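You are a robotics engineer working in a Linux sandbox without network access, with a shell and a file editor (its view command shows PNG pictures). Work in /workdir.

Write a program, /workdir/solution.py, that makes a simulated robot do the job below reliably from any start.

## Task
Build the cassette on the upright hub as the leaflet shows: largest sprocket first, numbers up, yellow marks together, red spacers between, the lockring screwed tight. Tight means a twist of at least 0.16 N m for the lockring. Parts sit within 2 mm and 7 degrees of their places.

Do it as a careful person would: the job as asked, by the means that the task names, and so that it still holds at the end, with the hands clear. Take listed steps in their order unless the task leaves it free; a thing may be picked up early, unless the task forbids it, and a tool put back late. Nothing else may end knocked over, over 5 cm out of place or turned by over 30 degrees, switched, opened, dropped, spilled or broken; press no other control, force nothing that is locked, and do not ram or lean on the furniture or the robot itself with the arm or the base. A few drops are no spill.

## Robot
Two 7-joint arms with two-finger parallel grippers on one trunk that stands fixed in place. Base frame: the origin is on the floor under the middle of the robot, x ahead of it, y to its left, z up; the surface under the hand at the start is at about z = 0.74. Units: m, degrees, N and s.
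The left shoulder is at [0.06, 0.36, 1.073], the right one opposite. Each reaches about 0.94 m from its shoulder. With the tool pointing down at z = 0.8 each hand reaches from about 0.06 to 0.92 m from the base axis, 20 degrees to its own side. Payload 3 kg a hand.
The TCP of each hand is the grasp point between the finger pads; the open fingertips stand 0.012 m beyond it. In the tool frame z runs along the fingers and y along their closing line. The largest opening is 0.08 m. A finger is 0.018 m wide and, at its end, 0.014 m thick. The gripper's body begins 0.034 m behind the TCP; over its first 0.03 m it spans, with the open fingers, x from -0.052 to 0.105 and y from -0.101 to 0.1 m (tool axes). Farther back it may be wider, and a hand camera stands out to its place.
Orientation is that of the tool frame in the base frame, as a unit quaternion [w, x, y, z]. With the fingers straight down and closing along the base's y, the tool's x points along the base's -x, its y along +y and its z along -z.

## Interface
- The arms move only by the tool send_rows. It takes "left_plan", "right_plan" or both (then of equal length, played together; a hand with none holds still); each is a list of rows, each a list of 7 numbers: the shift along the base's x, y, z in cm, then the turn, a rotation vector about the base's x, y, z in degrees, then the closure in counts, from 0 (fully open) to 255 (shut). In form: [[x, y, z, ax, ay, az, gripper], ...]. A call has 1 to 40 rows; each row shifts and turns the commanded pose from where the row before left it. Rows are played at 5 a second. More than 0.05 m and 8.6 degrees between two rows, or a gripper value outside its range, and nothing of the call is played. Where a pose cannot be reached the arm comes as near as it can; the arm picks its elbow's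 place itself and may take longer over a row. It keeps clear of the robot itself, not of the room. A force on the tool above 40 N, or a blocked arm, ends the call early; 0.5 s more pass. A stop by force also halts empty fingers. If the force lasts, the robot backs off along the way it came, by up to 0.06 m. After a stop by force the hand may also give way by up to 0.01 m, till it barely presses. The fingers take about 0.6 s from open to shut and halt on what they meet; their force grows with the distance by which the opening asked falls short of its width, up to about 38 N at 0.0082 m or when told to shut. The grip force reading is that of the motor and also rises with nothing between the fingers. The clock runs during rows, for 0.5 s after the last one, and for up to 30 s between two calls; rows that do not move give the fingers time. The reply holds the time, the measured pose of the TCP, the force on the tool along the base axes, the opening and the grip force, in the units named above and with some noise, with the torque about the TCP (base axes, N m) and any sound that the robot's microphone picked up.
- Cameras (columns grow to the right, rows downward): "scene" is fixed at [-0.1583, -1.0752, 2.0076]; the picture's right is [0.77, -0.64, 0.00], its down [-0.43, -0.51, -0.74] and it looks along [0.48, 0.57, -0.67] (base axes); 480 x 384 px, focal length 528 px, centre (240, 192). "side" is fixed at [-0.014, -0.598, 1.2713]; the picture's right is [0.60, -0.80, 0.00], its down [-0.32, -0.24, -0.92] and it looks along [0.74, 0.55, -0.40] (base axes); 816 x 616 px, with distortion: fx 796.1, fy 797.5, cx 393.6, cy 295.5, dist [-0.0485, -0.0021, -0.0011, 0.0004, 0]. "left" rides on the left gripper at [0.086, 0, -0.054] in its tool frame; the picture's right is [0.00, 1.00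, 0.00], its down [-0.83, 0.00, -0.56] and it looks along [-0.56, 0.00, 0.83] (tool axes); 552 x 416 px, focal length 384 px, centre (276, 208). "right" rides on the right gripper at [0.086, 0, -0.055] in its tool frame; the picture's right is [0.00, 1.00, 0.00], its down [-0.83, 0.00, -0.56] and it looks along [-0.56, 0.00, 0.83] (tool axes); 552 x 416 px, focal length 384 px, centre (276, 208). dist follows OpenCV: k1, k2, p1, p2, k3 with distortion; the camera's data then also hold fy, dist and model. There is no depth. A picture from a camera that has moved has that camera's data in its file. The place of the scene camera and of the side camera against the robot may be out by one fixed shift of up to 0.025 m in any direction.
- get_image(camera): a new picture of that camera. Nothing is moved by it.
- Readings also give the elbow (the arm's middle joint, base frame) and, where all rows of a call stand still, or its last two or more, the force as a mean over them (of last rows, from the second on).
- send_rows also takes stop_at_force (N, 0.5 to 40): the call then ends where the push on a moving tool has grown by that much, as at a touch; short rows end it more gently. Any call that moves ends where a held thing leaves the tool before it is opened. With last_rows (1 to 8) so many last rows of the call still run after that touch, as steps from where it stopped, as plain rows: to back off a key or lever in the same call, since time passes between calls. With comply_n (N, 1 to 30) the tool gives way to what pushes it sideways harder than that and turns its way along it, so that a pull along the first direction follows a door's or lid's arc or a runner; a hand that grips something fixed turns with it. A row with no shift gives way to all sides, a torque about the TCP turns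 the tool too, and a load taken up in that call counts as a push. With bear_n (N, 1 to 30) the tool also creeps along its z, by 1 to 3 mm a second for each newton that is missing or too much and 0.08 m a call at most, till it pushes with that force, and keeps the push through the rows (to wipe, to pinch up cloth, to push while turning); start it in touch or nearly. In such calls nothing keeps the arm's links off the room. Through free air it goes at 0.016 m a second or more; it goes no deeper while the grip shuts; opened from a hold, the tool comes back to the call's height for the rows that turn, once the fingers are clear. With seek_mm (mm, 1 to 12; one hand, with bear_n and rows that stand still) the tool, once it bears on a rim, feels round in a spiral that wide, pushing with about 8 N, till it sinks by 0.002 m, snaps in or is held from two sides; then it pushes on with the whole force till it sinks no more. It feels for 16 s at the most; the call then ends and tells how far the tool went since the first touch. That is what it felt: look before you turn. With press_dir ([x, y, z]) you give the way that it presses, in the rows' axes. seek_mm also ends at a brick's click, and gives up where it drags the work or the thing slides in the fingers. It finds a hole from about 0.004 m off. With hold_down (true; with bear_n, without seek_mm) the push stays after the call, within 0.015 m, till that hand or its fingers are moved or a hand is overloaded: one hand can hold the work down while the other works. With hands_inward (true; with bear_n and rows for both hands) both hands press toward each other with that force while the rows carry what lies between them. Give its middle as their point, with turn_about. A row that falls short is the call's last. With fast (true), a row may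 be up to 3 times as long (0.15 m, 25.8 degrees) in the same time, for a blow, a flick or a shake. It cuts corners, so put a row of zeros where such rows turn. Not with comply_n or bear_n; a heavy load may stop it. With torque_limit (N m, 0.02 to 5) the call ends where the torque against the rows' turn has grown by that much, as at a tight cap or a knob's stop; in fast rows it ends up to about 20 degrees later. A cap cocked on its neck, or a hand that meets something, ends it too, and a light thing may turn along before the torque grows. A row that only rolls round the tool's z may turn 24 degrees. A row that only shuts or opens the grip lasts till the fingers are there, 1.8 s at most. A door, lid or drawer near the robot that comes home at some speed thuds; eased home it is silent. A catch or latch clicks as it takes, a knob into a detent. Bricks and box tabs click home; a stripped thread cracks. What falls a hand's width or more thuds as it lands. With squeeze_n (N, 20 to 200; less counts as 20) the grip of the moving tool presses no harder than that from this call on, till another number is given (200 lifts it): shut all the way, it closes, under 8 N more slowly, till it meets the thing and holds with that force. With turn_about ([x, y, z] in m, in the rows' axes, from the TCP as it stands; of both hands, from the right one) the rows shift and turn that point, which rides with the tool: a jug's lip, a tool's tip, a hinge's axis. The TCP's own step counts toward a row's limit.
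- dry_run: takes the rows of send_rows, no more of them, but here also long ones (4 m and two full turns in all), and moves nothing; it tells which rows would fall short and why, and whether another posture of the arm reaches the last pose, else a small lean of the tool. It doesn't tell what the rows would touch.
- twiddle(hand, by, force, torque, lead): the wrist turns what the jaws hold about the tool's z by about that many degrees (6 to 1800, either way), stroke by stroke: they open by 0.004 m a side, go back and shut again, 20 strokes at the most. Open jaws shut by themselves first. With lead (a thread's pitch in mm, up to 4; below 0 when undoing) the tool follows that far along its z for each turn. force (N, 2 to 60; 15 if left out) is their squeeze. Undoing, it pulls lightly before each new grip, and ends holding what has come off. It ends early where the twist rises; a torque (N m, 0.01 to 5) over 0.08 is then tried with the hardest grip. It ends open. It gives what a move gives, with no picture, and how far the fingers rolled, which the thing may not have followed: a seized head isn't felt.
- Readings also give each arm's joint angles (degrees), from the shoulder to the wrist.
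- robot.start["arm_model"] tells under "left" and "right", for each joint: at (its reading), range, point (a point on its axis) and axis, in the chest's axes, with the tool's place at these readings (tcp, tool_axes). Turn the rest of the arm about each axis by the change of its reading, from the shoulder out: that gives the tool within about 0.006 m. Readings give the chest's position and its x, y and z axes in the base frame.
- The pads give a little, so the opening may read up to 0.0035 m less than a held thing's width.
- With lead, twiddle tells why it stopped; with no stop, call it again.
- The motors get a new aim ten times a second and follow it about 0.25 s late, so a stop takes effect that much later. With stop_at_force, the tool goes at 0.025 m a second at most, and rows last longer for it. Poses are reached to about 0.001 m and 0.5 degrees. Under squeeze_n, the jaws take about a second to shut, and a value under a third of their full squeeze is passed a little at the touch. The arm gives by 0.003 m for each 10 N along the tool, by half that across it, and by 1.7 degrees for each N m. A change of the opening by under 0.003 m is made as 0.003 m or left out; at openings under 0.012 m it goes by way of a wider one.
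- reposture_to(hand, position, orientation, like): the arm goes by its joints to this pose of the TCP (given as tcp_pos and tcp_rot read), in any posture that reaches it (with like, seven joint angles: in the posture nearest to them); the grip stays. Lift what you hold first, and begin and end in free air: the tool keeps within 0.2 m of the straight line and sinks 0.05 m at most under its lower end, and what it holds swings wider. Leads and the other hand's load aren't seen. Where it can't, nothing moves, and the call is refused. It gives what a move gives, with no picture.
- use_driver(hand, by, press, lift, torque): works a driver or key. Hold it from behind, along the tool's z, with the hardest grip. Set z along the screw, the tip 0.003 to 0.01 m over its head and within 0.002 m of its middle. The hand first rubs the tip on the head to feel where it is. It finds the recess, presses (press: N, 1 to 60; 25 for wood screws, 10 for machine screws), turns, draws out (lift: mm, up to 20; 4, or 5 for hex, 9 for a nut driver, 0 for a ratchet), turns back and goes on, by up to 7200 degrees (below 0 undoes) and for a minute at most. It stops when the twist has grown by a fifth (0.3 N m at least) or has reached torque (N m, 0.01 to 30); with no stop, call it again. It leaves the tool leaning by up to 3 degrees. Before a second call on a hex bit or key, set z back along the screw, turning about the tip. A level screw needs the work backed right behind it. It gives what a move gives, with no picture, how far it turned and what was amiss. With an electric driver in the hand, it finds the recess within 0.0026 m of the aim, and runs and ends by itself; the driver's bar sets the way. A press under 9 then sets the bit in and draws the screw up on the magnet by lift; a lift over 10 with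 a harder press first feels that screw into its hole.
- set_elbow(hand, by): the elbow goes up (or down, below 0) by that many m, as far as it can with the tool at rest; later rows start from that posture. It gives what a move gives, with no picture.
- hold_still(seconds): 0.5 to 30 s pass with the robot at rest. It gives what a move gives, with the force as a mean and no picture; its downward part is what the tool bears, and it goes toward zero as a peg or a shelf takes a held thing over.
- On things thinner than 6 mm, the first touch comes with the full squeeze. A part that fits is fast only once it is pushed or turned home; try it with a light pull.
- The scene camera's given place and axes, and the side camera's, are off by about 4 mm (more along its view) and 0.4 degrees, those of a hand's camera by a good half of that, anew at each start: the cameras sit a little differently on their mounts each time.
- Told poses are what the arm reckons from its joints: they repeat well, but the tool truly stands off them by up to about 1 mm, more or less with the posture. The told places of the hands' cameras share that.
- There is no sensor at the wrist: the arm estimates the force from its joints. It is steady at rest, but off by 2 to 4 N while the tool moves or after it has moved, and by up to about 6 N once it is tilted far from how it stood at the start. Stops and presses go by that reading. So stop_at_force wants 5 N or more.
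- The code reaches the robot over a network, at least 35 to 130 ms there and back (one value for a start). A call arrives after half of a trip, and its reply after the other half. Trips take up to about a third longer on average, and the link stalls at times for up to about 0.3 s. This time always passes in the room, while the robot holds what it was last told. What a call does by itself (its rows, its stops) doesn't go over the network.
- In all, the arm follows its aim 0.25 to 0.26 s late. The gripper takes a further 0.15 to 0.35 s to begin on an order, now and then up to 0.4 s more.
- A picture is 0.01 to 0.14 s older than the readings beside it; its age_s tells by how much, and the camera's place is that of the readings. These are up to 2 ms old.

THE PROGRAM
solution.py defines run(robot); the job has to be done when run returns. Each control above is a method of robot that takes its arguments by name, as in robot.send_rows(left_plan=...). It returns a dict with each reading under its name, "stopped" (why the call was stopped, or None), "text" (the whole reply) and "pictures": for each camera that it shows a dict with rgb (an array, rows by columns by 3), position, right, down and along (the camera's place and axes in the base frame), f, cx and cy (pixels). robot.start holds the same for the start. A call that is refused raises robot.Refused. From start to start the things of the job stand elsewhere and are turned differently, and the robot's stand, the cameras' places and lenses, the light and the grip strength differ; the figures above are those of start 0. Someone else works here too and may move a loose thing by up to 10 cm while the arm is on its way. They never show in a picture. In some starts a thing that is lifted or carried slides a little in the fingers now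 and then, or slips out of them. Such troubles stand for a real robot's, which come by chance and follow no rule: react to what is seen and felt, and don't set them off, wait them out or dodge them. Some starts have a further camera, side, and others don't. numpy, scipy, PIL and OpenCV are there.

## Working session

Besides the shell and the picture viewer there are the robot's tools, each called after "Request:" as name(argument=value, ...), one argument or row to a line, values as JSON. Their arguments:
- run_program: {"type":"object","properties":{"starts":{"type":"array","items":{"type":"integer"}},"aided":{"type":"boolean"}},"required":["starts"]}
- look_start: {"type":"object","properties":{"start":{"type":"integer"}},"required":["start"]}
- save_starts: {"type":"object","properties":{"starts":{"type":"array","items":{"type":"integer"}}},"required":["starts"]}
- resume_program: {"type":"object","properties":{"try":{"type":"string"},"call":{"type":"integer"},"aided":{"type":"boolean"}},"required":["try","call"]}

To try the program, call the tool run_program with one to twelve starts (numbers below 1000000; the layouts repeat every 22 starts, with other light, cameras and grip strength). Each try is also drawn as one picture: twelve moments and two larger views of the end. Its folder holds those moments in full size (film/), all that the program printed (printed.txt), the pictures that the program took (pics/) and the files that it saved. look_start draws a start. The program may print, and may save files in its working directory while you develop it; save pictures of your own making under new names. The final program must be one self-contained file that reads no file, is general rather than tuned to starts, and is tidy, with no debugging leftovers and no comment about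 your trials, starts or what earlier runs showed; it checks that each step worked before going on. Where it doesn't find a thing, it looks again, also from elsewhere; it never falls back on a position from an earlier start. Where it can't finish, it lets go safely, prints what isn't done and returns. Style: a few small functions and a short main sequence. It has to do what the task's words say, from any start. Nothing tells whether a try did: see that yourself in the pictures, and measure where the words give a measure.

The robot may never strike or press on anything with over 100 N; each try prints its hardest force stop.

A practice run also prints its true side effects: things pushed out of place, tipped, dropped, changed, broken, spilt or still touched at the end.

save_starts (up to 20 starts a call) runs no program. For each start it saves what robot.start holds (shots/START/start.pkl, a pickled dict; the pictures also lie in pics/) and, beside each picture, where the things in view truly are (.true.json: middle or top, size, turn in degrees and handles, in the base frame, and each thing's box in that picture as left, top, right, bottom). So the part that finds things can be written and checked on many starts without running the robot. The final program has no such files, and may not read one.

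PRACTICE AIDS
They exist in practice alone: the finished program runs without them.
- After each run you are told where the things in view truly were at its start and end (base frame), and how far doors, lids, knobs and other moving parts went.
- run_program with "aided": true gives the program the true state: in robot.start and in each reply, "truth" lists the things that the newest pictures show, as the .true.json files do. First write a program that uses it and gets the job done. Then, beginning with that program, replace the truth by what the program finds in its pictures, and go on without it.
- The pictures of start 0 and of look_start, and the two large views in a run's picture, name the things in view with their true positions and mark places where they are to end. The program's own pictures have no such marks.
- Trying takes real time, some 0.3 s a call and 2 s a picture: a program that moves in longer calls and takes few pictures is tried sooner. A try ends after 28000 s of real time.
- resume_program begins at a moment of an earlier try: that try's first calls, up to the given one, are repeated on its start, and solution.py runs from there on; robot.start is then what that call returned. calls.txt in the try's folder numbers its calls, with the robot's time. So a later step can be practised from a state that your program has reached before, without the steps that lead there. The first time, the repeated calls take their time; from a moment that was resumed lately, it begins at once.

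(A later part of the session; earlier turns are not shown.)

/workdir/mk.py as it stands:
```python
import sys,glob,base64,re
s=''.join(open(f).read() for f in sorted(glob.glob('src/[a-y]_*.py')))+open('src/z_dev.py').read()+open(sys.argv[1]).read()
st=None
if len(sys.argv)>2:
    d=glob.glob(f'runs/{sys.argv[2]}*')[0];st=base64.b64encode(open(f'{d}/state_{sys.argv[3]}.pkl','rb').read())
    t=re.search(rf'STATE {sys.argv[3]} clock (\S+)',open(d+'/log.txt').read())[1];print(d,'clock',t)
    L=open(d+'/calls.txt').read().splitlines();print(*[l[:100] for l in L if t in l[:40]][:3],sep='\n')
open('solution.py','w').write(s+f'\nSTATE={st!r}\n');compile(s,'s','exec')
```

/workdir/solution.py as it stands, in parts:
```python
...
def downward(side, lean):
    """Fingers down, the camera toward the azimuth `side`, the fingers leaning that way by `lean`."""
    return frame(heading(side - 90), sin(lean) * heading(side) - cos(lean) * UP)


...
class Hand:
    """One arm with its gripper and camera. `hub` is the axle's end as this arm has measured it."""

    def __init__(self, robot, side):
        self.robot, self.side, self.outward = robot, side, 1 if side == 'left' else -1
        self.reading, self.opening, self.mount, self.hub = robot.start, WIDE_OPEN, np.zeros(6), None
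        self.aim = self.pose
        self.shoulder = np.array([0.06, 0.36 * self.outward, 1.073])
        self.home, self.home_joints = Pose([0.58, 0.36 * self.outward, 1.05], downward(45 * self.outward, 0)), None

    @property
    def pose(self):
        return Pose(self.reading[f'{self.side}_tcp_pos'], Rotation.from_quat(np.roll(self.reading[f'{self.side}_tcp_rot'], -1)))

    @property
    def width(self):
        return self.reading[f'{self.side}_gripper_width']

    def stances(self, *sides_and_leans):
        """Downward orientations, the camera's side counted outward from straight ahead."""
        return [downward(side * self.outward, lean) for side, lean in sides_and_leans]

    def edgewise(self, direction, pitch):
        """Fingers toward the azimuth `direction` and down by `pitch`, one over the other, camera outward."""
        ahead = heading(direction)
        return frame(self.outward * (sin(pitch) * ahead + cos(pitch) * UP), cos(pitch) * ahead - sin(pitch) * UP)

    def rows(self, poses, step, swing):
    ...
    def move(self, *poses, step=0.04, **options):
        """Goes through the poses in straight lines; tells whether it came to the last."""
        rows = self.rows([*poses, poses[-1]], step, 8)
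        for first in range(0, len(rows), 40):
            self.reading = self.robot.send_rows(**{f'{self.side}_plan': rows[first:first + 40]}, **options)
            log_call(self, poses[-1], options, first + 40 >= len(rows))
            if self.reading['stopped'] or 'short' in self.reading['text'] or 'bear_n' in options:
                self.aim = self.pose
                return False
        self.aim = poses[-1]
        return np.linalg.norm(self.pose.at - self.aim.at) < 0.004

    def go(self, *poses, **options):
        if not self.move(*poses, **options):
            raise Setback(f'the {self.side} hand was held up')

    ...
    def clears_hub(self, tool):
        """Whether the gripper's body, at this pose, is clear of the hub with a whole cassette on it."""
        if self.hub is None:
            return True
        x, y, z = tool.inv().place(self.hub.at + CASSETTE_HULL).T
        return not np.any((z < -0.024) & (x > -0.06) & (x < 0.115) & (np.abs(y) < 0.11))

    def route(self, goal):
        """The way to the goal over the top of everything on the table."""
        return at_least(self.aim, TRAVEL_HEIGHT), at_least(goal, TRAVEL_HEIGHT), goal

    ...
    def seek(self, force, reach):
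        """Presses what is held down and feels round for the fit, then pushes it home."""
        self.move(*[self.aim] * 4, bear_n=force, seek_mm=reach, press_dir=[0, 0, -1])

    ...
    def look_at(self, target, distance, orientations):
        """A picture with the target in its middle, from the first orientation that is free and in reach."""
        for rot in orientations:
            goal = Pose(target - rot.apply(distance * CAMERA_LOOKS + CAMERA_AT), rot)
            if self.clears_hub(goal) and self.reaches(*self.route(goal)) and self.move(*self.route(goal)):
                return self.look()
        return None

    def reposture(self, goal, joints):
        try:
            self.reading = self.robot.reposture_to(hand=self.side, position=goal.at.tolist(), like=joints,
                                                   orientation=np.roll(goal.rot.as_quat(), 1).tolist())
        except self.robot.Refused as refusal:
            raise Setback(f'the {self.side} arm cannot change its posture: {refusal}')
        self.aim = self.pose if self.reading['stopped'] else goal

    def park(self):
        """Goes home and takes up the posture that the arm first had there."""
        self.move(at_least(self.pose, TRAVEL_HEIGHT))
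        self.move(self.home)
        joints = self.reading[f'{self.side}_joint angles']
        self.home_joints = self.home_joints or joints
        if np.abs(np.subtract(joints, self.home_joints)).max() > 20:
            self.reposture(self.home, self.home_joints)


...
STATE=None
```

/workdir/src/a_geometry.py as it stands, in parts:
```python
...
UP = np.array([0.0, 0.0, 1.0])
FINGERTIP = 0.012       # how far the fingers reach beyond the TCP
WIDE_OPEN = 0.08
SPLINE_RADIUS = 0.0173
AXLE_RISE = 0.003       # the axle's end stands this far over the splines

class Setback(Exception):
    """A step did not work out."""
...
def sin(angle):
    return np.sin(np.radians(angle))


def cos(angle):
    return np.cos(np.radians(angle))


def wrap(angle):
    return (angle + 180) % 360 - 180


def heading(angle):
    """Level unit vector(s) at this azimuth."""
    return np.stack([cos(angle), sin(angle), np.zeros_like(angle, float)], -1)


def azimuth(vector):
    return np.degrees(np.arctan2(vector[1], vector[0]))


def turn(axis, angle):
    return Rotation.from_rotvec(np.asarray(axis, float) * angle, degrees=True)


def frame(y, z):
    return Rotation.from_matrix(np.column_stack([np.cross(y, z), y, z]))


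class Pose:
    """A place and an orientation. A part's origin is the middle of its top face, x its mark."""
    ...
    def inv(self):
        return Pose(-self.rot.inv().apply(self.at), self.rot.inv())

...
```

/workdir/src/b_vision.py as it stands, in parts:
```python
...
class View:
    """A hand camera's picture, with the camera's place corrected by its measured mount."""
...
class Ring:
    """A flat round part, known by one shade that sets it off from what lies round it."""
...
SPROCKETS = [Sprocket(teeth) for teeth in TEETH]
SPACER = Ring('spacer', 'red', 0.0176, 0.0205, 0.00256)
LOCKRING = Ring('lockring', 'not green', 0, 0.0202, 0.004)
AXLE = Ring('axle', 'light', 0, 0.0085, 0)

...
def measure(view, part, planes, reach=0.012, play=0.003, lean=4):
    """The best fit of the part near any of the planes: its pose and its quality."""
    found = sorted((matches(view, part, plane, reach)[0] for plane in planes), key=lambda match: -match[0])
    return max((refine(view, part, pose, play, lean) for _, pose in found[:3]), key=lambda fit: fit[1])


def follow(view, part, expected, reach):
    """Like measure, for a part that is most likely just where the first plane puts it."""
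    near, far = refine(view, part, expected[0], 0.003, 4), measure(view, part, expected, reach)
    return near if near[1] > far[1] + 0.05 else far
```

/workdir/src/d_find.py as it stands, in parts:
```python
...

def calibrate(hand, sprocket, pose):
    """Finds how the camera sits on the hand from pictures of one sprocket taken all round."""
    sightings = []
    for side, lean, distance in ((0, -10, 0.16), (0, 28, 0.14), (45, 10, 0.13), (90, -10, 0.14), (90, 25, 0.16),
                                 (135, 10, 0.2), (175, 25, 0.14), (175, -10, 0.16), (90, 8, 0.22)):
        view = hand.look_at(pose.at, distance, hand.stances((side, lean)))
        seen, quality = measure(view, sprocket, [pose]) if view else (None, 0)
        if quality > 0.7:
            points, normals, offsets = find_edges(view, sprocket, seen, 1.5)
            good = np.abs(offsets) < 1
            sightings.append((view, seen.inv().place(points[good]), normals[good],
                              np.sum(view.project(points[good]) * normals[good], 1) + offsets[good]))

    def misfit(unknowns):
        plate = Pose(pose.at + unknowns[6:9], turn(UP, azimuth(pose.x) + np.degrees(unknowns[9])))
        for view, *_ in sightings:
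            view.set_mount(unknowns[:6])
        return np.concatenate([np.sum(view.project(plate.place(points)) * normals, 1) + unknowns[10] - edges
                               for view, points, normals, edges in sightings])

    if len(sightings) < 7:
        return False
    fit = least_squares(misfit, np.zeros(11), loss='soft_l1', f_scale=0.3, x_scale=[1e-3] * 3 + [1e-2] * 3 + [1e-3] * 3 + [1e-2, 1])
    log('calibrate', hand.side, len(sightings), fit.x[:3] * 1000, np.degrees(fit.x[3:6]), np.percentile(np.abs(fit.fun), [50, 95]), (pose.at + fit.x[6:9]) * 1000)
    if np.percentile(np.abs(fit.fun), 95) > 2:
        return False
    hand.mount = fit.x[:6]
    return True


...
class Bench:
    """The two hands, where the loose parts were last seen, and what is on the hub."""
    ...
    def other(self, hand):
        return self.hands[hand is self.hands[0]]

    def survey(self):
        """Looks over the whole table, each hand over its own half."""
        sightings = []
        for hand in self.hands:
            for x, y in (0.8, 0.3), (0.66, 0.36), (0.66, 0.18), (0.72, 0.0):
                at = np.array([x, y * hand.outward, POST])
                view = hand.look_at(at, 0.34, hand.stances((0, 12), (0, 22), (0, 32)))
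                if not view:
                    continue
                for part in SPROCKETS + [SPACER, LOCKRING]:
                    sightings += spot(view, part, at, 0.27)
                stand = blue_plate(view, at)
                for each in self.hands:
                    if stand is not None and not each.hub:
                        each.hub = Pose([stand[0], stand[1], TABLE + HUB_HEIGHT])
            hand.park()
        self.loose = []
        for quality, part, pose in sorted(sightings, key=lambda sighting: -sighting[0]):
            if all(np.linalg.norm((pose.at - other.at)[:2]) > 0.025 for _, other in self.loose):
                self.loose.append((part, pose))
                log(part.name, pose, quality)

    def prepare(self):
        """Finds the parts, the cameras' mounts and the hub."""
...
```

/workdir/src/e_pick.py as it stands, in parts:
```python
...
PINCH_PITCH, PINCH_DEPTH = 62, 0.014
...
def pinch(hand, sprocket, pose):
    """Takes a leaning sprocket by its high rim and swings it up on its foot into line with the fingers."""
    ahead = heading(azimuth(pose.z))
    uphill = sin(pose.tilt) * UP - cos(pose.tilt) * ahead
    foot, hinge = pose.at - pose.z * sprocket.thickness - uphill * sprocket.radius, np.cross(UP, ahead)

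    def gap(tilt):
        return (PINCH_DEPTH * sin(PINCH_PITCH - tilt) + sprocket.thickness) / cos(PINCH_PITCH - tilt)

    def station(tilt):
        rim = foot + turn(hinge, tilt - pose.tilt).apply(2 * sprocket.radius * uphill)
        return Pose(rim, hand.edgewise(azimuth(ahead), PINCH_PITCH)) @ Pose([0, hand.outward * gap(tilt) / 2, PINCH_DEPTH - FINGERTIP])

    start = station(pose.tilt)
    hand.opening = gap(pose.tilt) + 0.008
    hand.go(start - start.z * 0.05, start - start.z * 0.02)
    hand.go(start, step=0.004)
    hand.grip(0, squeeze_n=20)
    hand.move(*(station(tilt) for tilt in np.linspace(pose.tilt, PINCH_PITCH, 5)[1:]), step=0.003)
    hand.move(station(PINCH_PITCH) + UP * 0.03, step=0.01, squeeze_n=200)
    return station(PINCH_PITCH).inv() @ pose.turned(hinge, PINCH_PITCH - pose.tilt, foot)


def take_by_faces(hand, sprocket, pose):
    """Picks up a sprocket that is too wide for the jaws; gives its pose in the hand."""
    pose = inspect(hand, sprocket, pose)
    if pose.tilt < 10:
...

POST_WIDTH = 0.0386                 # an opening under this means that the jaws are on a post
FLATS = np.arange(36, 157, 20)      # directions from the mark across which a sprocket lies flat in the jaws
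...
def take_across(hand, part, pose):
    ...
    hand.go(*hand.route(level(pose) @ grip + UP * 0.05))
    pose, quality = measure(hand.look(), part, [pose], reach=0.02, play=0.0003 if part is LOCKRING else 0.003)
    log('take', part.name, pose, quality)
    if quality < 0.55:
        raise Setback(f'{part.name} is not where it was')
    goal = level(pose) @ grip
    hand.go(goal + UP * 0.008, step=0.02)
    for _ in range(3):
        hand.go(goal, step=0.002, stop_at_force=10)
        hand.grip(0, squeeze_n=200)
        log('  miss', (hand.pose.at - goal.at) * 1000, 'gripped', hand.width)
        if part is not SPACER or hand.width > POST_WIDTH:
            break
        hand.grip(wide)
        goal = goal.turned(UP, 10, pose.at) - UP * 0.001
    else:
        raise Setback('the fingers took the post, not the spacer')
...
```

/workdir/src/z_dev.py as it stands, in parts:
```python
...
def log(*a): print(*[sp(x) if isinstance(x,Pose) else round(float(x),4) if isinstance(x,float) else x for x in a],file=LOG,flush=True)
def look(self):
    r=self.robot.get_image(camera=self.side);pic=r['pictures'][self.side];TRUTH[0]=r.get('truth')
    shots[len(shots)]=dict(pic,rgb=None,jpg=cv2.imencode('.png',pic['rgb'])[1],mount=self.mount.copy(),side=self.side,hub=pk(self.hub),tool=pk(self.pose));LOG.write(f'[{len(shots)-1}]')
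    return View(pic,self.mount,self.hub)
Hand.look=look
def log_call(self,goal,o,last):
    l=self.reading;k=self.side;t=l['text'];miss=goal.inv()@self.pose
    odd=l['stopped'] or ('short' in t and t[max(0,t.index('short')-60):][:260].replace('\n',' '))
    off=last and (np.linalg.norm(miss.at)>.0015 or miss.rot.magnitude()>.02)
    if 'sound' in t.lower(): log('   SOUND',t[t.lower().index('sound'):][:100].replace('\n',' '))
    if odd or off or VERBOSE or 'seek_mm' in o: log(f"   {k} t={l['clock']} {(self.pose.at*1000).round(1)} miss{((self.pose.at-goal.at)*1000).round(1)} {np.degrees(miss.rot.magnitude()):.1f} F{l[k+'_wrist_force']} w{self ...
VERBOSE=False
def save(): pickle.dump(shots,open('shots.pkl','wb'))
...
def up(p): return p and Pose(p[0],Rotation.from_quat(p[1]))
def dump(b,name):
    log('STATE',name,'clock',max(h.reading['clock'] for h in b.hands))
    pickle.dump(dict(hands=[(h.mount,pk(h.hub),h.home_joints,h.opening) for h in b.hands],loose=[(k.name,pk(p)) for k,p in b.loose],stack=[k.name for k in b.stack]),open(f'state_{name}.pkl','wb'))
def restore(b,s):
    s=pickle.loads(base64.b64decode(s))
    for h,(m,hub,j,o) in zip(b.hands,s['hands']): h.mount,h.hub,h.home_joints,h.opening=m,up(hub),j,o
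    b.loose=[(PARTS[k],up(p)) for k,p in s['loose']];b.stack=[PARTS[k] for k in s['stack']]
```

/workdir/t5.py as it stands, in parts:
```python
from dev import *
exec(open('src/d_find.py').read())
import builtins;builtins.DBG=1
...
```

```bash
cd /workdir; for d in runs/027*; do echo $d; grep -h "TOUCH\|calibrate\|short\|SOUND" $d/log.txt | sed 's/^\(\[[0-9]*\]\)*//' | cut -c1-380; tail -2 $d/log.txt | cut -c1-300; done
```

```text
runs/027_start0
calibrate left 9 [-0.64 -0.89  1.42] [-0.06 -0.17  0.39] [0.39 0.97] [714.67 249.13 775.87]
calibrate right 9 [0.37 1.45 2.79] [-0.09  0.11 -0.12] [0.19 0.86] [ 690.91 -357.42  776.02]
TOUCH left sprocket 18 776.3912 [-1.91  2.63 -0.39]
TOUCH left sprocket 18 776.3912 [-0.31  0.03 -0.29]
TOUCH left axle 0 902.3803 [-0.5   0.69  0.82]
TOUCH right sprocket 16 776.2964 [-0.94 -0.57 -0.3 ]
TOUCH right sprocket 16 776.2964 [ 0.56 -0.07 -0.2 ]
TOUCH right axle 0 901.8891 [ 0.1  -0.44  1.21]
   right t=231.9 [ 843.3 -359.5 1049.3] miss[-136.7    0.5   -0.7] 0.1 F[1.0, 1.0, 0.0] w0.0    as far as the arm can: row 8 (row 8: the arm is stretched; short by 0.027 m and 0.0 degrees) right joints allow a turn about the tool's z of: [260.0, -70.0] chest position: [-0.0001, 0.0002, 1.0729] chest axes: [[1.0, 0.0, 0.0001], [0.0, 1.0, 0.0], [-0.0001, 
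TOUCH right axle 0 901.8891 [ 0.1  -0.44  1.21]
   right t=231.9 [ 843.3 -359.5 1049.3] miss[-136.7    0.5   -0.7] 0.1 F[1.0, 1.0, 0.0] w0.0    as far as the arm can: row 8 (row 8: the arm is stretched; short by 0.027 m and 0.0 degrees) right joints allow a turn about the tool's z of: [260.0, -70.0] chest position: [-0.0001, 0.0002, 1.0729] chest
runs/027_start3
calibrate left 9 [-0.79  2.12 -4.05] [-0.17  0.5  -0.32] [0.17 0.57] [709.47 364.07 776.77]
calibrate right 9 [-2.6  -0.46  4.23] [-0.11  0.29 -0.3 ] [0.14 0.43] [ 717.63 -248.16  775.89]
TOUCH left sprocket 18 777.0657 [-0.52  0.49 -0.87]
TOUCH left sprocket 18 777.0657 [-0.02 -0.11 -1.17]
TOUCH left axle 0 902.8178 [-0.34  0.17  0.48]
TOUCH right sprocket 16 775.8537 [ 0.15 -0.37 -0.05]
TOUCH right sprocket 16 775.8537 [ 0.05 -0.17  0.25]
TOUCH right axle 12 902.0239 [-0.38 -0.76  2.34]
   right t=229.2 [ 843.2 -359.3 1050.2] miss[-136.8    0.7    0.2] 0.4 F[0.2, -1.1, -0.3] w0.0    as far as the arm can: row 8 (row 8: the arm is stretched; short by 0.028 m and 0.0 degrees) right joints allow a turn about the tool's z of: [260.0, -70.0] chest position: [0.0, -0.0002, 1.0729] chest axes: [[1.0, 0.0, 0.0], [0.0, 1.0, 0.0], [0.0, 0.0, 1.0]]
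TOUCH right axle 12 902.0239 [-0.38 -0.76  2.34]
   right t=229.2 [ 843.2 -359.3 1050.2] miss[-136.8    0.7    0.2] 0.4 F[0.2, -1.1, -0.3] w0.0    as far as the arm can: row 8 (row 8: the arm is stretched; short by 0.028 m and 0.0 degrees) right joints allow a turn about the tool's z of: [260.0, -70.0] chest position: [0.0, -0.0002, 1.0729] chest 
runs/027_start4
calibrate left 9 [-0.47  0.07  5.65] [ 0.14 -0.   -0.3 ] [0.31 0.77] [700.53 192.06 777.37]
calibrate right 9 [0.48 0.32 3.99] [-0.23  0.01 -0.6 ] [0.25 0.91] [ 713.64 -396.77  775.63]
TOUCH left sprocket 18 777.6266 [-1.58  2.34 -1.03]
TOUCH left sprocket 18 777.6266 [-0.28 -0.26 -1.03]
TOUCH left axle 8 903.6138 [-0.7   0.52  0.8 ]
TOUCH right sprocket 16 776.1672 [-1.73  1.04  0.03]
TOUCH right sprocket 16 776.1672 [0.07 0.34 0.23]
TOUCH right axle 0 901.8972 [-0.23  0.12  1.3 ]
   right t=231.3 [ 843.8 -360.4 1050. ] miss[-136.2   -0.4    0. ] 0.4 F[-1.1, 0.2, -0.7] w0.0    as far as the arm can: row 8 (row 8: the arm is stretched; short by 0.028 m and 0.0 degrees) right joints allow a turn about the tool's z of: [260.0, -70.0] chest position: [-0.0, 0.0, 1.0731] chest axes: [[1.0, 0.0, 0.0], [0.0, 1.0, 0.0], [0.0, 0.0, 1.0]]
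TOUCH right axle 0 901.8972 [-0.23  0.12  1.3 ]
   right t=231.3 [ 843.8 -360.4 1050. ] miss[-136.2   -0.4    0. ] 0.4 F[-1.1, 0.2, -0.7] w0.0    as far as the arm can: row 8 (row 8: the arm is stretched; short by 0.028 m and 0.0 degrees) right joints allow a turn about the tool's z of: [260.0, -70.0] chest position: [-0.0, 0.0, 1.0731] chest axe
```

```bash
cd /workdir; grep -h "miss\[" runs/027_start4/log.txt | cut -c1-150 | head -50
```

```text
[8][9][10][11]   left t=96.0 [704.1 162.8 856.7] miss[1.  1.2 0.7] 0.2 F[-1.4, -0.3, -0.3] w0.08   
[12][13][14]   left t=105.8 [686.1 194.3 860.5] miss[0.3 1.5 0.6] 0.3 F[-1.3, -0.8, 1.1] w0.08   
   left t=116.9 [702.7 -62.7 947.9] miss[-0.6  1.3  0.5] 0.3 F[-0.6, -3.2, 2.7] w0.08   
   left t=120.0 [757.4 -66.7 980.5] miss[-2.8  2.2 -0.1] 0.6 F[-1.0, -2.6, -0.1] w0.08   
   left t=124.7 [752.4 -56.3 980.7] miss[-2.2  2.8  0.4] 0.7 F[-0.6, -1.6, -0.4] w0.08   
   left t=130.6 [759.2 -58.9 982.5] miss[-2.6  2.5  0.5] 0.8 F[-1.0, -0.8, 0.3] w0.08   
   left t=131.7 [756.6 -56.2 983.4] miss[-2.6  2.7  0.9] 0.7 F[-0.6, -1.0, -1.2] w0.08   
   left t=134.8 [ 577.6  363.2 1050.4] miss[-2.4  3.2  0.4] 0.8 F[0.0, -1.5, 0.9] w0.08   
   right t=176.6 [766.3 -68.2 981.5] miss[-1.4  0.8  0.8] 0.4 F[-1.2, 0.2, 1.1] w0.08   
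   right t=179.5 [755.9 -76.8 980.6] miss[-1.8  0.2  0.9] 0.3 F[0.4, 3.3, 1.8] w0.08   
   right t=184.6 [758.5 -67.  982.5] miss[-1.2  1.1  1.4] 0.3 F[-0.5, 0.2, 0.8] w0.08   
   right t=185.6 [757.  -65.2 983.4] miss[-1.5  1.8  0.9] 0.0 F[0.1, 0.0, 0.4] w0.08   
   right t=188.2 [ 577.9 -359.2 1051.3] miss[-2.1  0.8  1.3] 0.2 F[-2.1, 0.6, 0.9] w0.08   
   left t=192.1 [701.1 193.7 845.3] miss[-2.   2.4 -0.1] 0.7 F[-1.5, -0.2, 0.1] w0.042   
[36]   left t=193.4 [698.7 194.6 794.8] miss[-2.1  2.6  0.2] 0.9 F[-1.7, -1.8, -0.4] w0.042   
   left t=195.3 [699.2 194.3 788.6] miss[-1.6  2.3  7. ] 0.8 F[-0.5, -1.2, 0.5] w0.042   stopped in row 7 (left hand): FORCE
   left t=197.8 [700.5 191.7 788.6] miss[-0.3 -0.3  7. ] 0.3 F[-1.9, -0.9, 1.5] w0.042   stopped in row 5 (left hand): FORCE
   left t=204.6 [766.3 -62.7 916.3] miss[-0.7  0.5  8.8] 0.2 F[-0.9, -2.1, 1.1] w0.0   stopped in row 8 (left hand): FORCE
   right t=212.3 [ 714.9 -394.4  842. ] miss[-1.7  1.7  0.9] 0.4 F[0.0, -0.9, 1.1] w0.042   
[37]   right t=213.6 [ 711.6 -395.7  794.6] miss[-2.1  1.1  1.4] 0.4 F[1.4, 1.3, 2.5] w0.042   
   right t=215.4 [ 712.  -395.8  788.2] miss[-1.7  1.   8. ] 0.3 F[1.1, 0.8, 3.1] w0.042   stopped in row 6 (right hand): FORCE
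   right t=217.9 [ 713.8 -396.5  788.4] miss[0.1 0.3 8.2] 0.4 F[0.3, 1.1, 1.7] w0.042   stopped in row 5 (right hand): FORCE
   right t=224.8 [766.6 -65.1 915.2] miss[-0.2  0.1  9.3] 0.4 F[-0.1, 0.9, 2.4] w0.0   stopped in row 7 (right hand): FORCE
   right t=231.3 [ 843.8 -360.4 1050. ] miss[-136.2   -0.4    0. ] 0.4 F[-1.1, 0.2, -0.7] w0.0    as far as the arm can: row 8 (row 8: the arm is stre
```

```bash
cd /workdir; cp -r src src_v1; cat > src/c_hand.py <<'EOF'
# ---------------------------------------------------------------- hands

CAMERA_AT, CAMERA_LOOKS = np.array([0.086, 0, -0.054]), np.array([-0.5614, 0, 0.8275])
TRAVEL_HEIGHT = 0.97
CASSETTE_HULL = np.vstack([radius * heading(np.arange(0, 360, 10)) - UP * depth
                           for radius, depth in ((0.059, 0.037), (0.027, 0))])


def downward(side, lean):
    """Fingers down, the camera toward the azimuth `side`, the fingers leaning that way by `lean`."""
    return frame(heading(side - 90), sin(lean) * heading(side) - cos(lean) * UP)


def at_least(pose, height):
    return pose + UP * max(0, height - pose.at[2])


class Hand:
    """One arm with its gripper and camera.

    `hub` is the axle's end as this arm has measured it, `aim` the pose that the next rows count
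    from, and `way_back` leads to where the thing in the fingers was picked up.
    """

    def __init__(self, robot, side):
        self.robot, self.side, self.outward = robot, side, 1 if side == 'left' else -1
        self.reading, self.opening, self.mount, self.hub = robot.start, WIDE_OPEN, np.zeros(6), None
        self.aim, self.way_back = self.pose, []
        self.shoulder = np.array([0.06, 0.36 * self.outward, 1.073])
        self.home, self.home_joints = Pose([0.58, 0.36 * self.outward, 1.05], downward(45 * self.outward, 0)), None

    @property
    def pose(self):
        turned = Rotation.from_quat(np.roll(self.reading[f'{self.side}_tcp_rot'], -1))
        return Pose(self.reading[f'{self.side}_tcp_pos'], turned)

    @property
    def width(self):
        return self.reading[f'{self.side}_gripper_width']

    def stances(self, *sides_and_leans):
        """Downward orientations, the camera's side counted outward from straight ahead."""
        return [downward(side * self.outward, lean) for side, lean in sides_and_leans]

    def edgewise(self, direction, pitch):
        """Fingers toward the azimuth `direction` and down by `pitch`, one over the other, camera outward."""
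        ahead = heading(direction)
        return frame(self.outward * (sin(pitch) * ahead + cos(pitch) * UP), cos(pitch) * ahead - sin(pitch) * UP)

    def rows(self, poses, step, swing):
        closure, rows, last = 255 * (1 - self.opening / WIDE_OPEN), [], self.aim
        for pose in poses:
            shift, twist = pose.at - last.at, (pose.rot * last.rot.inv()).as_rotvec(degrees=True)
            count = int(max(np.linalg.norm(shift) / step, np.linalg.norm(twist) / swing)) + 1
            rows += [np.r_[shift * 100 / count, twist / count, closure].tolist()] * count
            last = pose
        return rows

    def send(self, rows, **options):
        """Plays the rows; tells whether they ran to their end."""
        for first in range(0, len(rows), 40):
            self.reading = self.robot.send_rows(**{f'{self.side}_plan': rows[first:first + 40]}, **options)
            log_call(self, options)
            if self.reading['stopped'] or 'short' in self.reading['text']:
                return False
        return True

    def move(self, *poses, step=0.04, **options):
        """Goes through the poses in straight lines; tells whether it came to the last."""
        whole = self.send(self.rows([*poses, poses[-1]], step, 8), **options)
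        log_miss(self, poses[-1], whole)
        self.aim = poses[-1] if whole and 'stop_at_force' in options else self.pose
        return whole and np.linalg.norm(self.pose.at - poses[-1].at) < 0.005

    def go(self, *poses, **options):
        if not self.move(*poses, **options):
            raise Setback(f'the {self.side} hand was held up')

    def touch(self, lowest):
        """Sinks gently toward the pose, till something bears the tool."""
        self.move(lowest, step=0.002, stop_at_force=8)

    def seek(self, reach):
        """Presses what is held down and feels round for the fit, then pushes it home."""
        self.send(self.rows([self.aim] * 5, 1, 8), bear_n=8, seek_mm=reach, press_dir=[0, 0, -1])
        self.aim = self.pose

    def grip(self, opening, **options):
        self.opening = float(np.clip(opening, 0, WIDE_OPEN))
        self.send(self.rows([self.aim] * 7, 1, 8), **options)

    def reaches(self, *poses):
        return 'short' not in self.robot.dry_run(**{f'{self.side}_plan': self.rows(poses, 4, 360)})['text']

    def clears_hub(self, tool):
        """Whether the gripper's body, at this pose, is clear of the hub with a whole cassette on it."""
        if self.hub is None:
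            return True
        x, y, z = tool.inv().place(self.hub.at + CASSETTE_HULL).T
        return not np.any((z < -0.024) & (x > -0.06) & (x < 0.115) & (np.abs(y) < 0.11))

    def route(self, goal):
        """The way to the goal over the top of everything on the table."""
        return at_least(self.aim, TRAVEL_HEIGHT), at_least(goal, TRAVEL_HEIGHT), goal

    def look(self):
        return View(self.robot.get_image(camera=self.side)['pictures'][self.side], self.mount, self.hub)

    def look_at(self, target, distance, orientations):
        """A picture with the target in its middle, from the first orientation that is free and in reach."""
        for rot in orientations:
            goal = Pose(target - rot.apply(distance * CAMERA_LOOKS + CAMERA_AT), rot)
            if self.clears_hub(goal) and self.reaches(*self.route(goal)) and self.move(*self.route(goal)):
                return self.look()
        return None

    def reposture(self, goal, joints):
        try:
            self.reading = self.robot.reposture_to(hand=self.side, position=goal.at.tolist(), like=joints,
                                                   orientation=np.roll(goal.rot.as_quat(), 1).tolist())
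        except self.robot.Refused as refusal:
            raise Setback(f'the {self.side} arm cannot change its posture: {refusal}')
        self.aim = self.pose

    def park(self):
        """Goes home and takes up the posture that the arm first had there."""
        self.move(at_least(self.aim, TRAVEL_HEIGHT))
        self.move(self.home if self.aim.z[2] < -0.3 else Pose([0.65, self.aim.at[1], 1.08], self.aim.rot))
        joints = self.reading[f'{self.side}_joint angles']
        self.home_joints = self.home_joints or joints
        if np.abs(np.subtract(joints, self.home_joints)).max() > 20:
            self.reposture(self.home, self.home_joints)

    def release(self, opening, retreat):
        """Opens the fingers and draws them back."""
        self.grip(opening)
        self.way_back = []
        self.move(self.aim - self.aim.z * retreat, step=0.005)

    def clear_away(self):
        """Takes whatever is still in the fingers back to where it came from, and goes home."""
        if self.way_back and self.width > 0.0005:
            self.park()
            self.move(*self.route(self.way_back[0] + UP * 0.03))
            self.move(*self.way_back, step=0.003, stop_at_force=10)
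            self.release(self.width + 0.012, 0.04)
        self.way_back = []
        self.park()


EOF
python - <<'EOF'
def sub(f,a,b):
    s=open(f).read();assert s.count(a)==1,(f,a,s.count(a));open(f,'w').write(s.replace(a,b))
A,B,D,E='src/a_geometry.py','src/b_vision.py','src/d_find.py','src/e_pick.py'
sub(A,"AXLE_RISE = 0.003 ","AXLE_RISE = 0.0026")
sub(B,"AXLE = Ring(","LOCKRING_ON_STEEL = Ring('lockring', 'dark', 0, 0.0202, 0.004)\nAXLE = Ring(")
sub(D,'''    def survey(self):''','''    @property
    def nearest(self):
        """The hand that has the shorter way to the hub."""
        return min(self.hands, key=lambda hand: np.linalg.norm(hand.hub.at - hand.shoulder))

    def clear_away(self):
        for hand in sorted(self.hands, key=lambda hand: bool(hand.way_back)):
            hand.clear_away()

    def survey(self):''')
sub(D,'''                log(part.name, pose, quality)
''','''                log(part.name, pose, quality)
        self.loose = [(part, along_row(pose, self.loose) if part is SPACER else pose) for part, pose in self.loose]
''')
sub(D,'''def calibrate(''','''def along_row(pose, loose):
    """A spacer's pose, with x along the row in which it lies."""
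    gaps = [other.at - pose.at for part, other in loose if part is SPACER and other is not pose]
    return Pose(pose.at, turn(UP, azimuth(min(gaps, key=np.linalg.norm)))) if gaps else pose


def calibrate(''')
s=open(E).read()
s=s.replace('''    hand.grip(0, squeeze_n=20)
    hand.move(*(station(tilt) for tilt in np.linspace(pose.tilt, PINCH_PITCH, 5)[1:]), step=0.003)
    hand.move(station(PINCH_PITCH) + UP * 0.03, step=0.01, squeeze_n=200)
    return station(PINCH_PITCH).inv()''','''    hand.grip(0, squeeze_n=20)
    swing = [station(tilt) for tilt in np.linspace(pose.tilt, PINCH_PITCH, 5)]
    hand.way_back = swing[::-1]
    hand.move(*swing[1:], step=0.003)
    hand.go(swing[-1] + UP * 0.03, step=0.01, squeeze_n=200)
    log('  width', hand.width)
    if not 0.0005 < hand.width < 0.004:
        raise Setback(f'{sprocket.name} did not come with the hand')
    return swing[-1].inv()''')
s=s[:s.index('POST_WIDTH =')]+'''POST_WIDTH = 0.0388     # with a smaller opening the jaws bear on a spacer's post too


def level(pose):
    return Pose(pose.at, turn(UP, azimuth(pose.x)))


def grips(part, lean):
    """The sides, counted from the part's x, from which it lies well in the jaws, and the depth of the fingertips."""
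    if isinstance(part, Sprocket):
        return np.r_[126:247:20, -54:67:20], 0.0035
    return np.arange(0, 360, 45), 0.0047 + 0.00015 * lean


def plan_grip(hand, part, pose):
    """A grip across the part, leaning as little as it can, that suits both its place and the hub."""
    away, mark = azimuth(hand.hub.at - hand.shoulder), azimuth(hand.hub.x)
    for lean in range(0, 22, 3):
        sides, depth = grips(part, lean)
        for side in sorted(sides, key=lambda side: abs(wrap(side + mark - away - 20 * hand.outward))):
            slant = lean * np.sign(cos(side + mark - away))
            grip = Pose(-UP * part.thickness / 2, downward(side, slant)) @ Pose(UP * (depth - part.thickness / 2 - FINGERTIP))
            pick, place = level(pose) @ grip, hand.hub @ grip + heading(away) * 0.015
            if hand.clears_hub(pick) and hand.reaches(*hand.route(pick), at_least(pick, TRAVEL_HEIGHT), place, place - UP * 0.03):
                log('grip', part.name, 'side', round(wrap(side + mark)), 'lean', slant)
                return grip
    raise Setback(f'{part.name} is out of reach')


def close_on(hand, part, pose, grip):
    """Shuts the jaws on the part, turning a little further each time that they meet its post."""
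    wide = hand.opening
    for twist in (0, 22, -11, 11):
        goal = level(pose).turned(UP, twist) @ grip
        hand.go(goal + UP * 0.008, step=0.02)
        hand.go(goal, step=0.002, stop_at_force=10)
        hand.grip(0, squeeze_n=200)
        log('  miss', (hand.pose.at - goal.at) * 1000, 'gripped', hand.width)
        if part is not SPACER or hand.width > POST_WIDTH:
            hand.way_back = [goal]
            return
        hand.grip(wide)
    raise Setback('the fingers take the post, not the spacer')


def take_across(hand, part, pose):
    """Picks a part up by its rim; gives its pose in the hand."""
    if not isinstance(part, Sprocket):
        pose = pose.turned(UP, 45 * round(wrap(azimuth(hand.hub.x) - azimuth(pose.x)) / 45))
    grip = plan_grip(hand, part, pose)
    hand.opening = min(2 * part.radius + 0.016, WIDE_OPEN)
    hand.go(*hand.route(level(pose) @ grip + UP * 0.05))
    pose, quality = measure(hand.look(), part, [pose], reach=0.02, play=0.0003 if part is LOCKRING else 0.003)
    log('take', part.name, pose, quality)
    if quality < 0.55:
        raise Setback(f'{part.name} is not where it was')
    close_on(hand, part, pose, grip)
    hand.go(hand.aim + UP * 0.01, hand.aim + UP * 0.03, step=0.005)
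    log('  width', hand.width)
    if abs(hand.width - 2 * part.radius) > 0.005:
        raise Setback(f'{part.name} did not come with the hand')
    return grip.inv()


'''
open(E,'w').write(s)
s=open('src/z_dev.py').read()
a=s.index('def log_call');b=s.index('VERBOSE=False')
s=s[:a]+'''def log_call(self,o):
    l=self.reading;k=self.side;t=l['text']
    odd=l['stopped'] or ('short' in t and t[max(0,t.index('short')-40):][:80].replace('\\n',' '))
    if 'sound' in t.lower(): log('   SOUND',t[t.lower().index('sound'):][:100].replace('\\n',' '))
    if odd or VERBOSE or 'seek_mm' in o: log(f"   {k} t={l['clock']} {(self.pose.at*1000).round(1)} F{l[k+'_wrist_force']} w{self.width} {'SEEK' if 'seek_mm' in o else ''} {l.get(f'the {k} tool went since the first touch','')} {(odd or '').split('; the commanded pose')[0].replace('the force on the tool changed by as much as was asked','FORCE')}")
def log_miss(self,goal,whole):
    miss=goal.inv()@self.pose
    if whole and (np.linalg.norm(miss.at)>.002 or miss.rot.magnitude()>.025): log('   MISS',self.side,(self.pose.at-goal.at)*1000,np.degrees(miss.rot.magnitude()),self.pose.at*1000)
'''+s[b:]
open('src/z_dev.py','w').write(s)
EOF
cat > src/f_fit.py <<'EOF'
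# ---------------------------------------------------------------- building the stack

FIRST_SEAT = 0.0374         # from the axle's end down to the shoulder that bears the stack
FINGER_THICKNESS = 0.014
WRIST_OVER = [45, 48, -12, 100, -135, 60, 70]       # joint angles with the wrist above a level tool


def seat_height(stack):
    """The height of the top of these parts on the hub, from the axle's end."""
    return sum(part.thickness for part in stack) - FIRST_SEAT


def hub_in(view, eyes):
    """The hub's pose as this picture has it."""
    end, quality = measure(view, AXLE, [eyes.hub], reach=0.003, play=0.0002, lean=0.01)
    return Pose(end.at, eyes.hub.rot) if quality > 0.6 else eyes.hub


def sight(eyes, hand, part, hold):
    """Measures the held part and the axle in one picture: the part's pose in the hand, and the hub's pose."""
    view, expected = eyes.look(), hand.pose @ hold
    pose, quality = follow(view, part, [expected.turned(hand.pose.y, angle) for angle in (0, -7, 7)], 0.015)
    hub = hub_in(view, eyes)
    log('  sight rel', (pose.at - hub.at) * 1000, 'yaw', round(wrap(azimuth(pose.x) - azimuth(eyes.hub.x)), 1), 'tilt', round(pose.tilt, 1), round(azimuth(pose.z)), round(quality, 2), 'axle', (hub.at - eyes.hub.at) * 1000, 'moved', (expected.inv() @ pose).at * 1000)
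    if quality < 0.35 or hand.width < 0.0005:
        raise Setback(f'{part.name} is not in the hand')
    return hand.pose.inv() @ pose, hub


def centre(eyes, hand, part, hold, height):
    """Brings the held part level over the hub, mark to groove, its top at this height."""
    for _ in range(4):
        hold, hub = sight(eyes, hand, part, hold)
        error = (hub + UP * height).inv() @ hand.pose @ hold
        if np.hypot(*error.at[:2]) < 0.0006 and abs(error.at[2]) < 0.002 and error.rot.magnitude() < 0.025:
            break
        hand.go((hub + UP * height) @ hold.inv(), step=0.004)
    return hold, hub


def thread_on(eyes, hand, part, hold, release):
    """Lowers the held part onto the splines till its top is at the height `release`."""
    on_rim = part.thickness - AXLE_RISE
    for attempt in range(5):
        hold, hub = centre(eyes, hand, part, hold, on_rim + 0.002)
        through = max(on_rim - 0.003, release + 0.0008)
        hand.move((hub + UP * (through - 0.002)) @ hold.inv(), step=0.002, stop_at_force=10)
        if (hand.pose @ hold).at[2] > hub.at[2] + through and (attempt or part is not SPACER):
            hand.seek(3)
        reached = (hand.pose @ hold).at[2] - hub.at[2]
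        log('  reached', (hub.inv() @ hand.pose @ hold).at * 1000, 'release', release)
        if reached < through:
            hand.move(hand.pose - UP * (reached - release), step=0.004, stop_at_force=10)
            return
        hand.go((hub + UP * (on_rim + 0.004)) @ hold.inv(), step=0.004)
    raise Setback(f'{part.name} does not go onto the splines')


def watch_hub(eyes, distance):
    view = eyes.look_at(eyes.hub.at, distance, eyes.stances((0, 10), (0, 16), (30, 10), (60, -5), (0, 25)))
    if not view:
        raise Setback('the hub cannot be watched')
    return view


def put_on_by_faces(bench, hand, sprocket, hold):
    """Threads a pinched sprocket on under the other hand's camera, and draws the fingers out sideways."""
    eyes = bench.other(hand)
    goal = (eyes.hub + UP * 0.012) @ hold.inv()
    hand.go(at_least(hand.aim, 1.0), Pose([0.65, 0.25 * hand.outward, 1.08], hand.aim.rot))
    hand.reposture(Pose([0.65, goal.at[1], 1.08], goal.rot), WRIST_OVER)
    hand.go(*hand.route(goal))
    watch_hub(eyes, 0.2)
    room = FINGER_THICKNESS + 0.004 - SPACER.thickness if bench.stack else 0.001
    thread_on(eyes, hand, sprocket, hold, seat_height(bench.stack + [sprocket]) + room)
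    hand.release(0.006, 0.06)
    eyes.park()


def put_on_across(bench, hand, part, hold):
    """Threads a part on under the hand's own camera and lets it go just over its seat."""
    hand.go(*hand.route((hand.hub + UP * (part.thickness + 0.004)) @ hold.inv()))
    grip = hold.inv()
    corner = FINGERTIP * -grip.z[2] + 0.009 * abs(grip.x[2]) - grip.at[2]
    below = part.thickness + SPACER.thickness * (part is not SPACER)
    thread_on(hand, hand, part, hold, seat_height(bench.stack + [part]) + max(0, corner - below + 0.0005))
    hand.release(2 * part.radius + 0.008, 0)
    hand.go(hand.aim + UP * 0.05, step=0.01)


def on_hub(hand, part, seat):
    """Looks for the part on the hub: its pose as seen from its seat, and the quality of the fit."""
    view = watch_hub(hand, 0.16)
    seat = hub_in(view, hand) + UP * seat
    rises = np.arange(0, hand.hub.at[2] - seat.at[2] + 0.006, 0.004)
    slants = [seat] + [seat.turned(heading(side), 10) for side in range(0, 360, 45)]
    pose, quality = follow(view, part, [plane + UP * rise for rise in rises for plane in slants], 0.003)
    log('SEAT', part.name, (pose.at - seat.at) * 1000, 'yaw', round(wrap(azimuth(pose.x) - azimuth(seat.x)), 1), 'tilt', round(pose.tilt, 1), round(azimuth(pose.z)), round(quality, 2))
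    return seat.inv() @ pose, quality


def press(hand, direction, height, opening):
    """Straddles the hub along this azimuth and presses down; gives the tool's pose as it bears."""
    side = (hand.outward * (direction + 90) + 10) % 180 - 10
    over = Pose(hand.hub.at + UP * FINGERTIP, hand.stances((side, 0))[0])
    hand.opening = opening
    hand.go(*hand.route(over + UP * 0.025))
    hand.go(over + UP * 0.015)
    hand.touch(over + UP * (height - 0.007))
    bearing = over + UP * (hand.pose.at[2] - over.at[2])
    log('  pressed', (bearing.at[2] - over.at[2] - height) * 1000)
    hand.release(opening + 0.006, 0.05)
    return bearing


def settle(bench, part):
    """Sees that the part lies on its seat, and presses it home if it hangs on the splines."""
    hand, seat = bench.nearest, seat_height(bench.stack + [part])
    for attempt in range(4):
        error, quality = on_hub(hand, part, seat)
        if quality > 0.45 and abs(error.at[2]) < 0.0015 and error.tilt < 3.5 and abs(azimuth(error.x)) < 5:
            return hand.park()
        press(hand, azimuth(hand.hub.x) + azimuth(error.z) + 20 * attempt, seat, 2 * SPLINE_RADIUS + 0.003)
    raise Setback(f'{part.name} does not lie on its seat')


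def choose(bench, part):
    """A loose part of this kind and the hand on its side; the hand that is farther from the hub comes first."""
    choices = [(bench.hands[int(pose.at[1] < bench.nearest.hub.at[1])], pose) for kind, pose in bench.loose if kind is part]
    if not choices:
        raise Setback(f'{part.name} was not found')
    hand, pose = min(choices, key=lambda choice: choice[0] is bench.nearest)
    bench.loose.remove((part, pose))
    log('=====', part.name, hand.side)
    return hand, pose


def fit(bench, part):
    hand, pose = choose(bench, part)
    if 2 * part.radius > WIDE_OPEN:
        put_on_by_faces(bench, hand, part, take_by_faces(hand, part, pose))
    else:
        put_on_across(bench, hand, part, take_across(hand, part, pose))
    hand.park()
    settle(bench, part)
    bench.stack.append(part)


EOF
cat > x2.py <<'EOF'
def tw(hand,floor,**k):
    r=hand.reading=hand.robot.twiddle(hand=hand.side,**k);hand.aim=hand.pose
    log('TW',k,(hand.pose.at-floor.at)*1000,180-hand.pose.tilt,hand.width,r['clock'],'|',r['stopped'],'|',{k:v for k,v in r.items() if not k.startswith(('left','right','text','chest','clock','stopped','pictures'))})
    return r
def lock(b):
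    hand=b.nearest;hub=hand.hub;top=seat_height(b.stack)
    floor=press(hand,30*hand.outward,top,.042);hand.park()
    pose=[p for k,p in b.loose if k is LOCKRING][0]
    hold=take_across(hand,LOCKRING,pose)
    hand.look()
    hand.go(*hand.route((hub+UP*.018)@hold.inv()));hand.look()
    hand.go((hub+UP*.014)@hold.inv())
    hand.touch((hub+UP*.000)@hold.inv());log('ring',hub.inv()@hand.pose@hold);hand.look()
    hand.release(.05,0);hand.go(hand.aim+UP*.05)
    on_hub(hand,LOCKRING_ON_STEEL,top+.004)
    hand.go(*hand.route(floor+UP*.03))
    for k in range(9):
        t=max(.0018,.0058-.001*k)
        hand.grip(.048);hand.go(floor+UP*t,step=.005);log('  start',(hand.pose.at-floor.at)*1000)
        r=tw(hand,floor,by=360,force=20,torque=.25,lead=1 if t>.0027 else .05);hand.look()
        if r['stopped']: log(r['text'][-420:]);break
    hand.release(.05,.05);on_hub(hand,LOCKRING_ON_STEEL,top+.004)
    t=press(hand,30*hand.outward,top+.004,.026);log('ringtop',(t.at-floor.at)*1000)
    hand.park()
def run(robot):
  try:
    b=Bench(robot)
    if STATE: restore(b,STATE)
    else: b.prepare()
    order=[p for s in SPROCKETS for p in(s,SPACER)][:-1]
    for part in order[len(b.stack):]:
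        dump(b,len(b.stack));fit(b,part)
    dump(b,len(b.stack));lock(b)
  except Setback as e:
    log('SETBACK',e);print(e);[h.look() for h in b.hands];b.clear_away();b.survey()
  finally: save()
EOF
python mk.py x2.py
```

```text
(no output)
```

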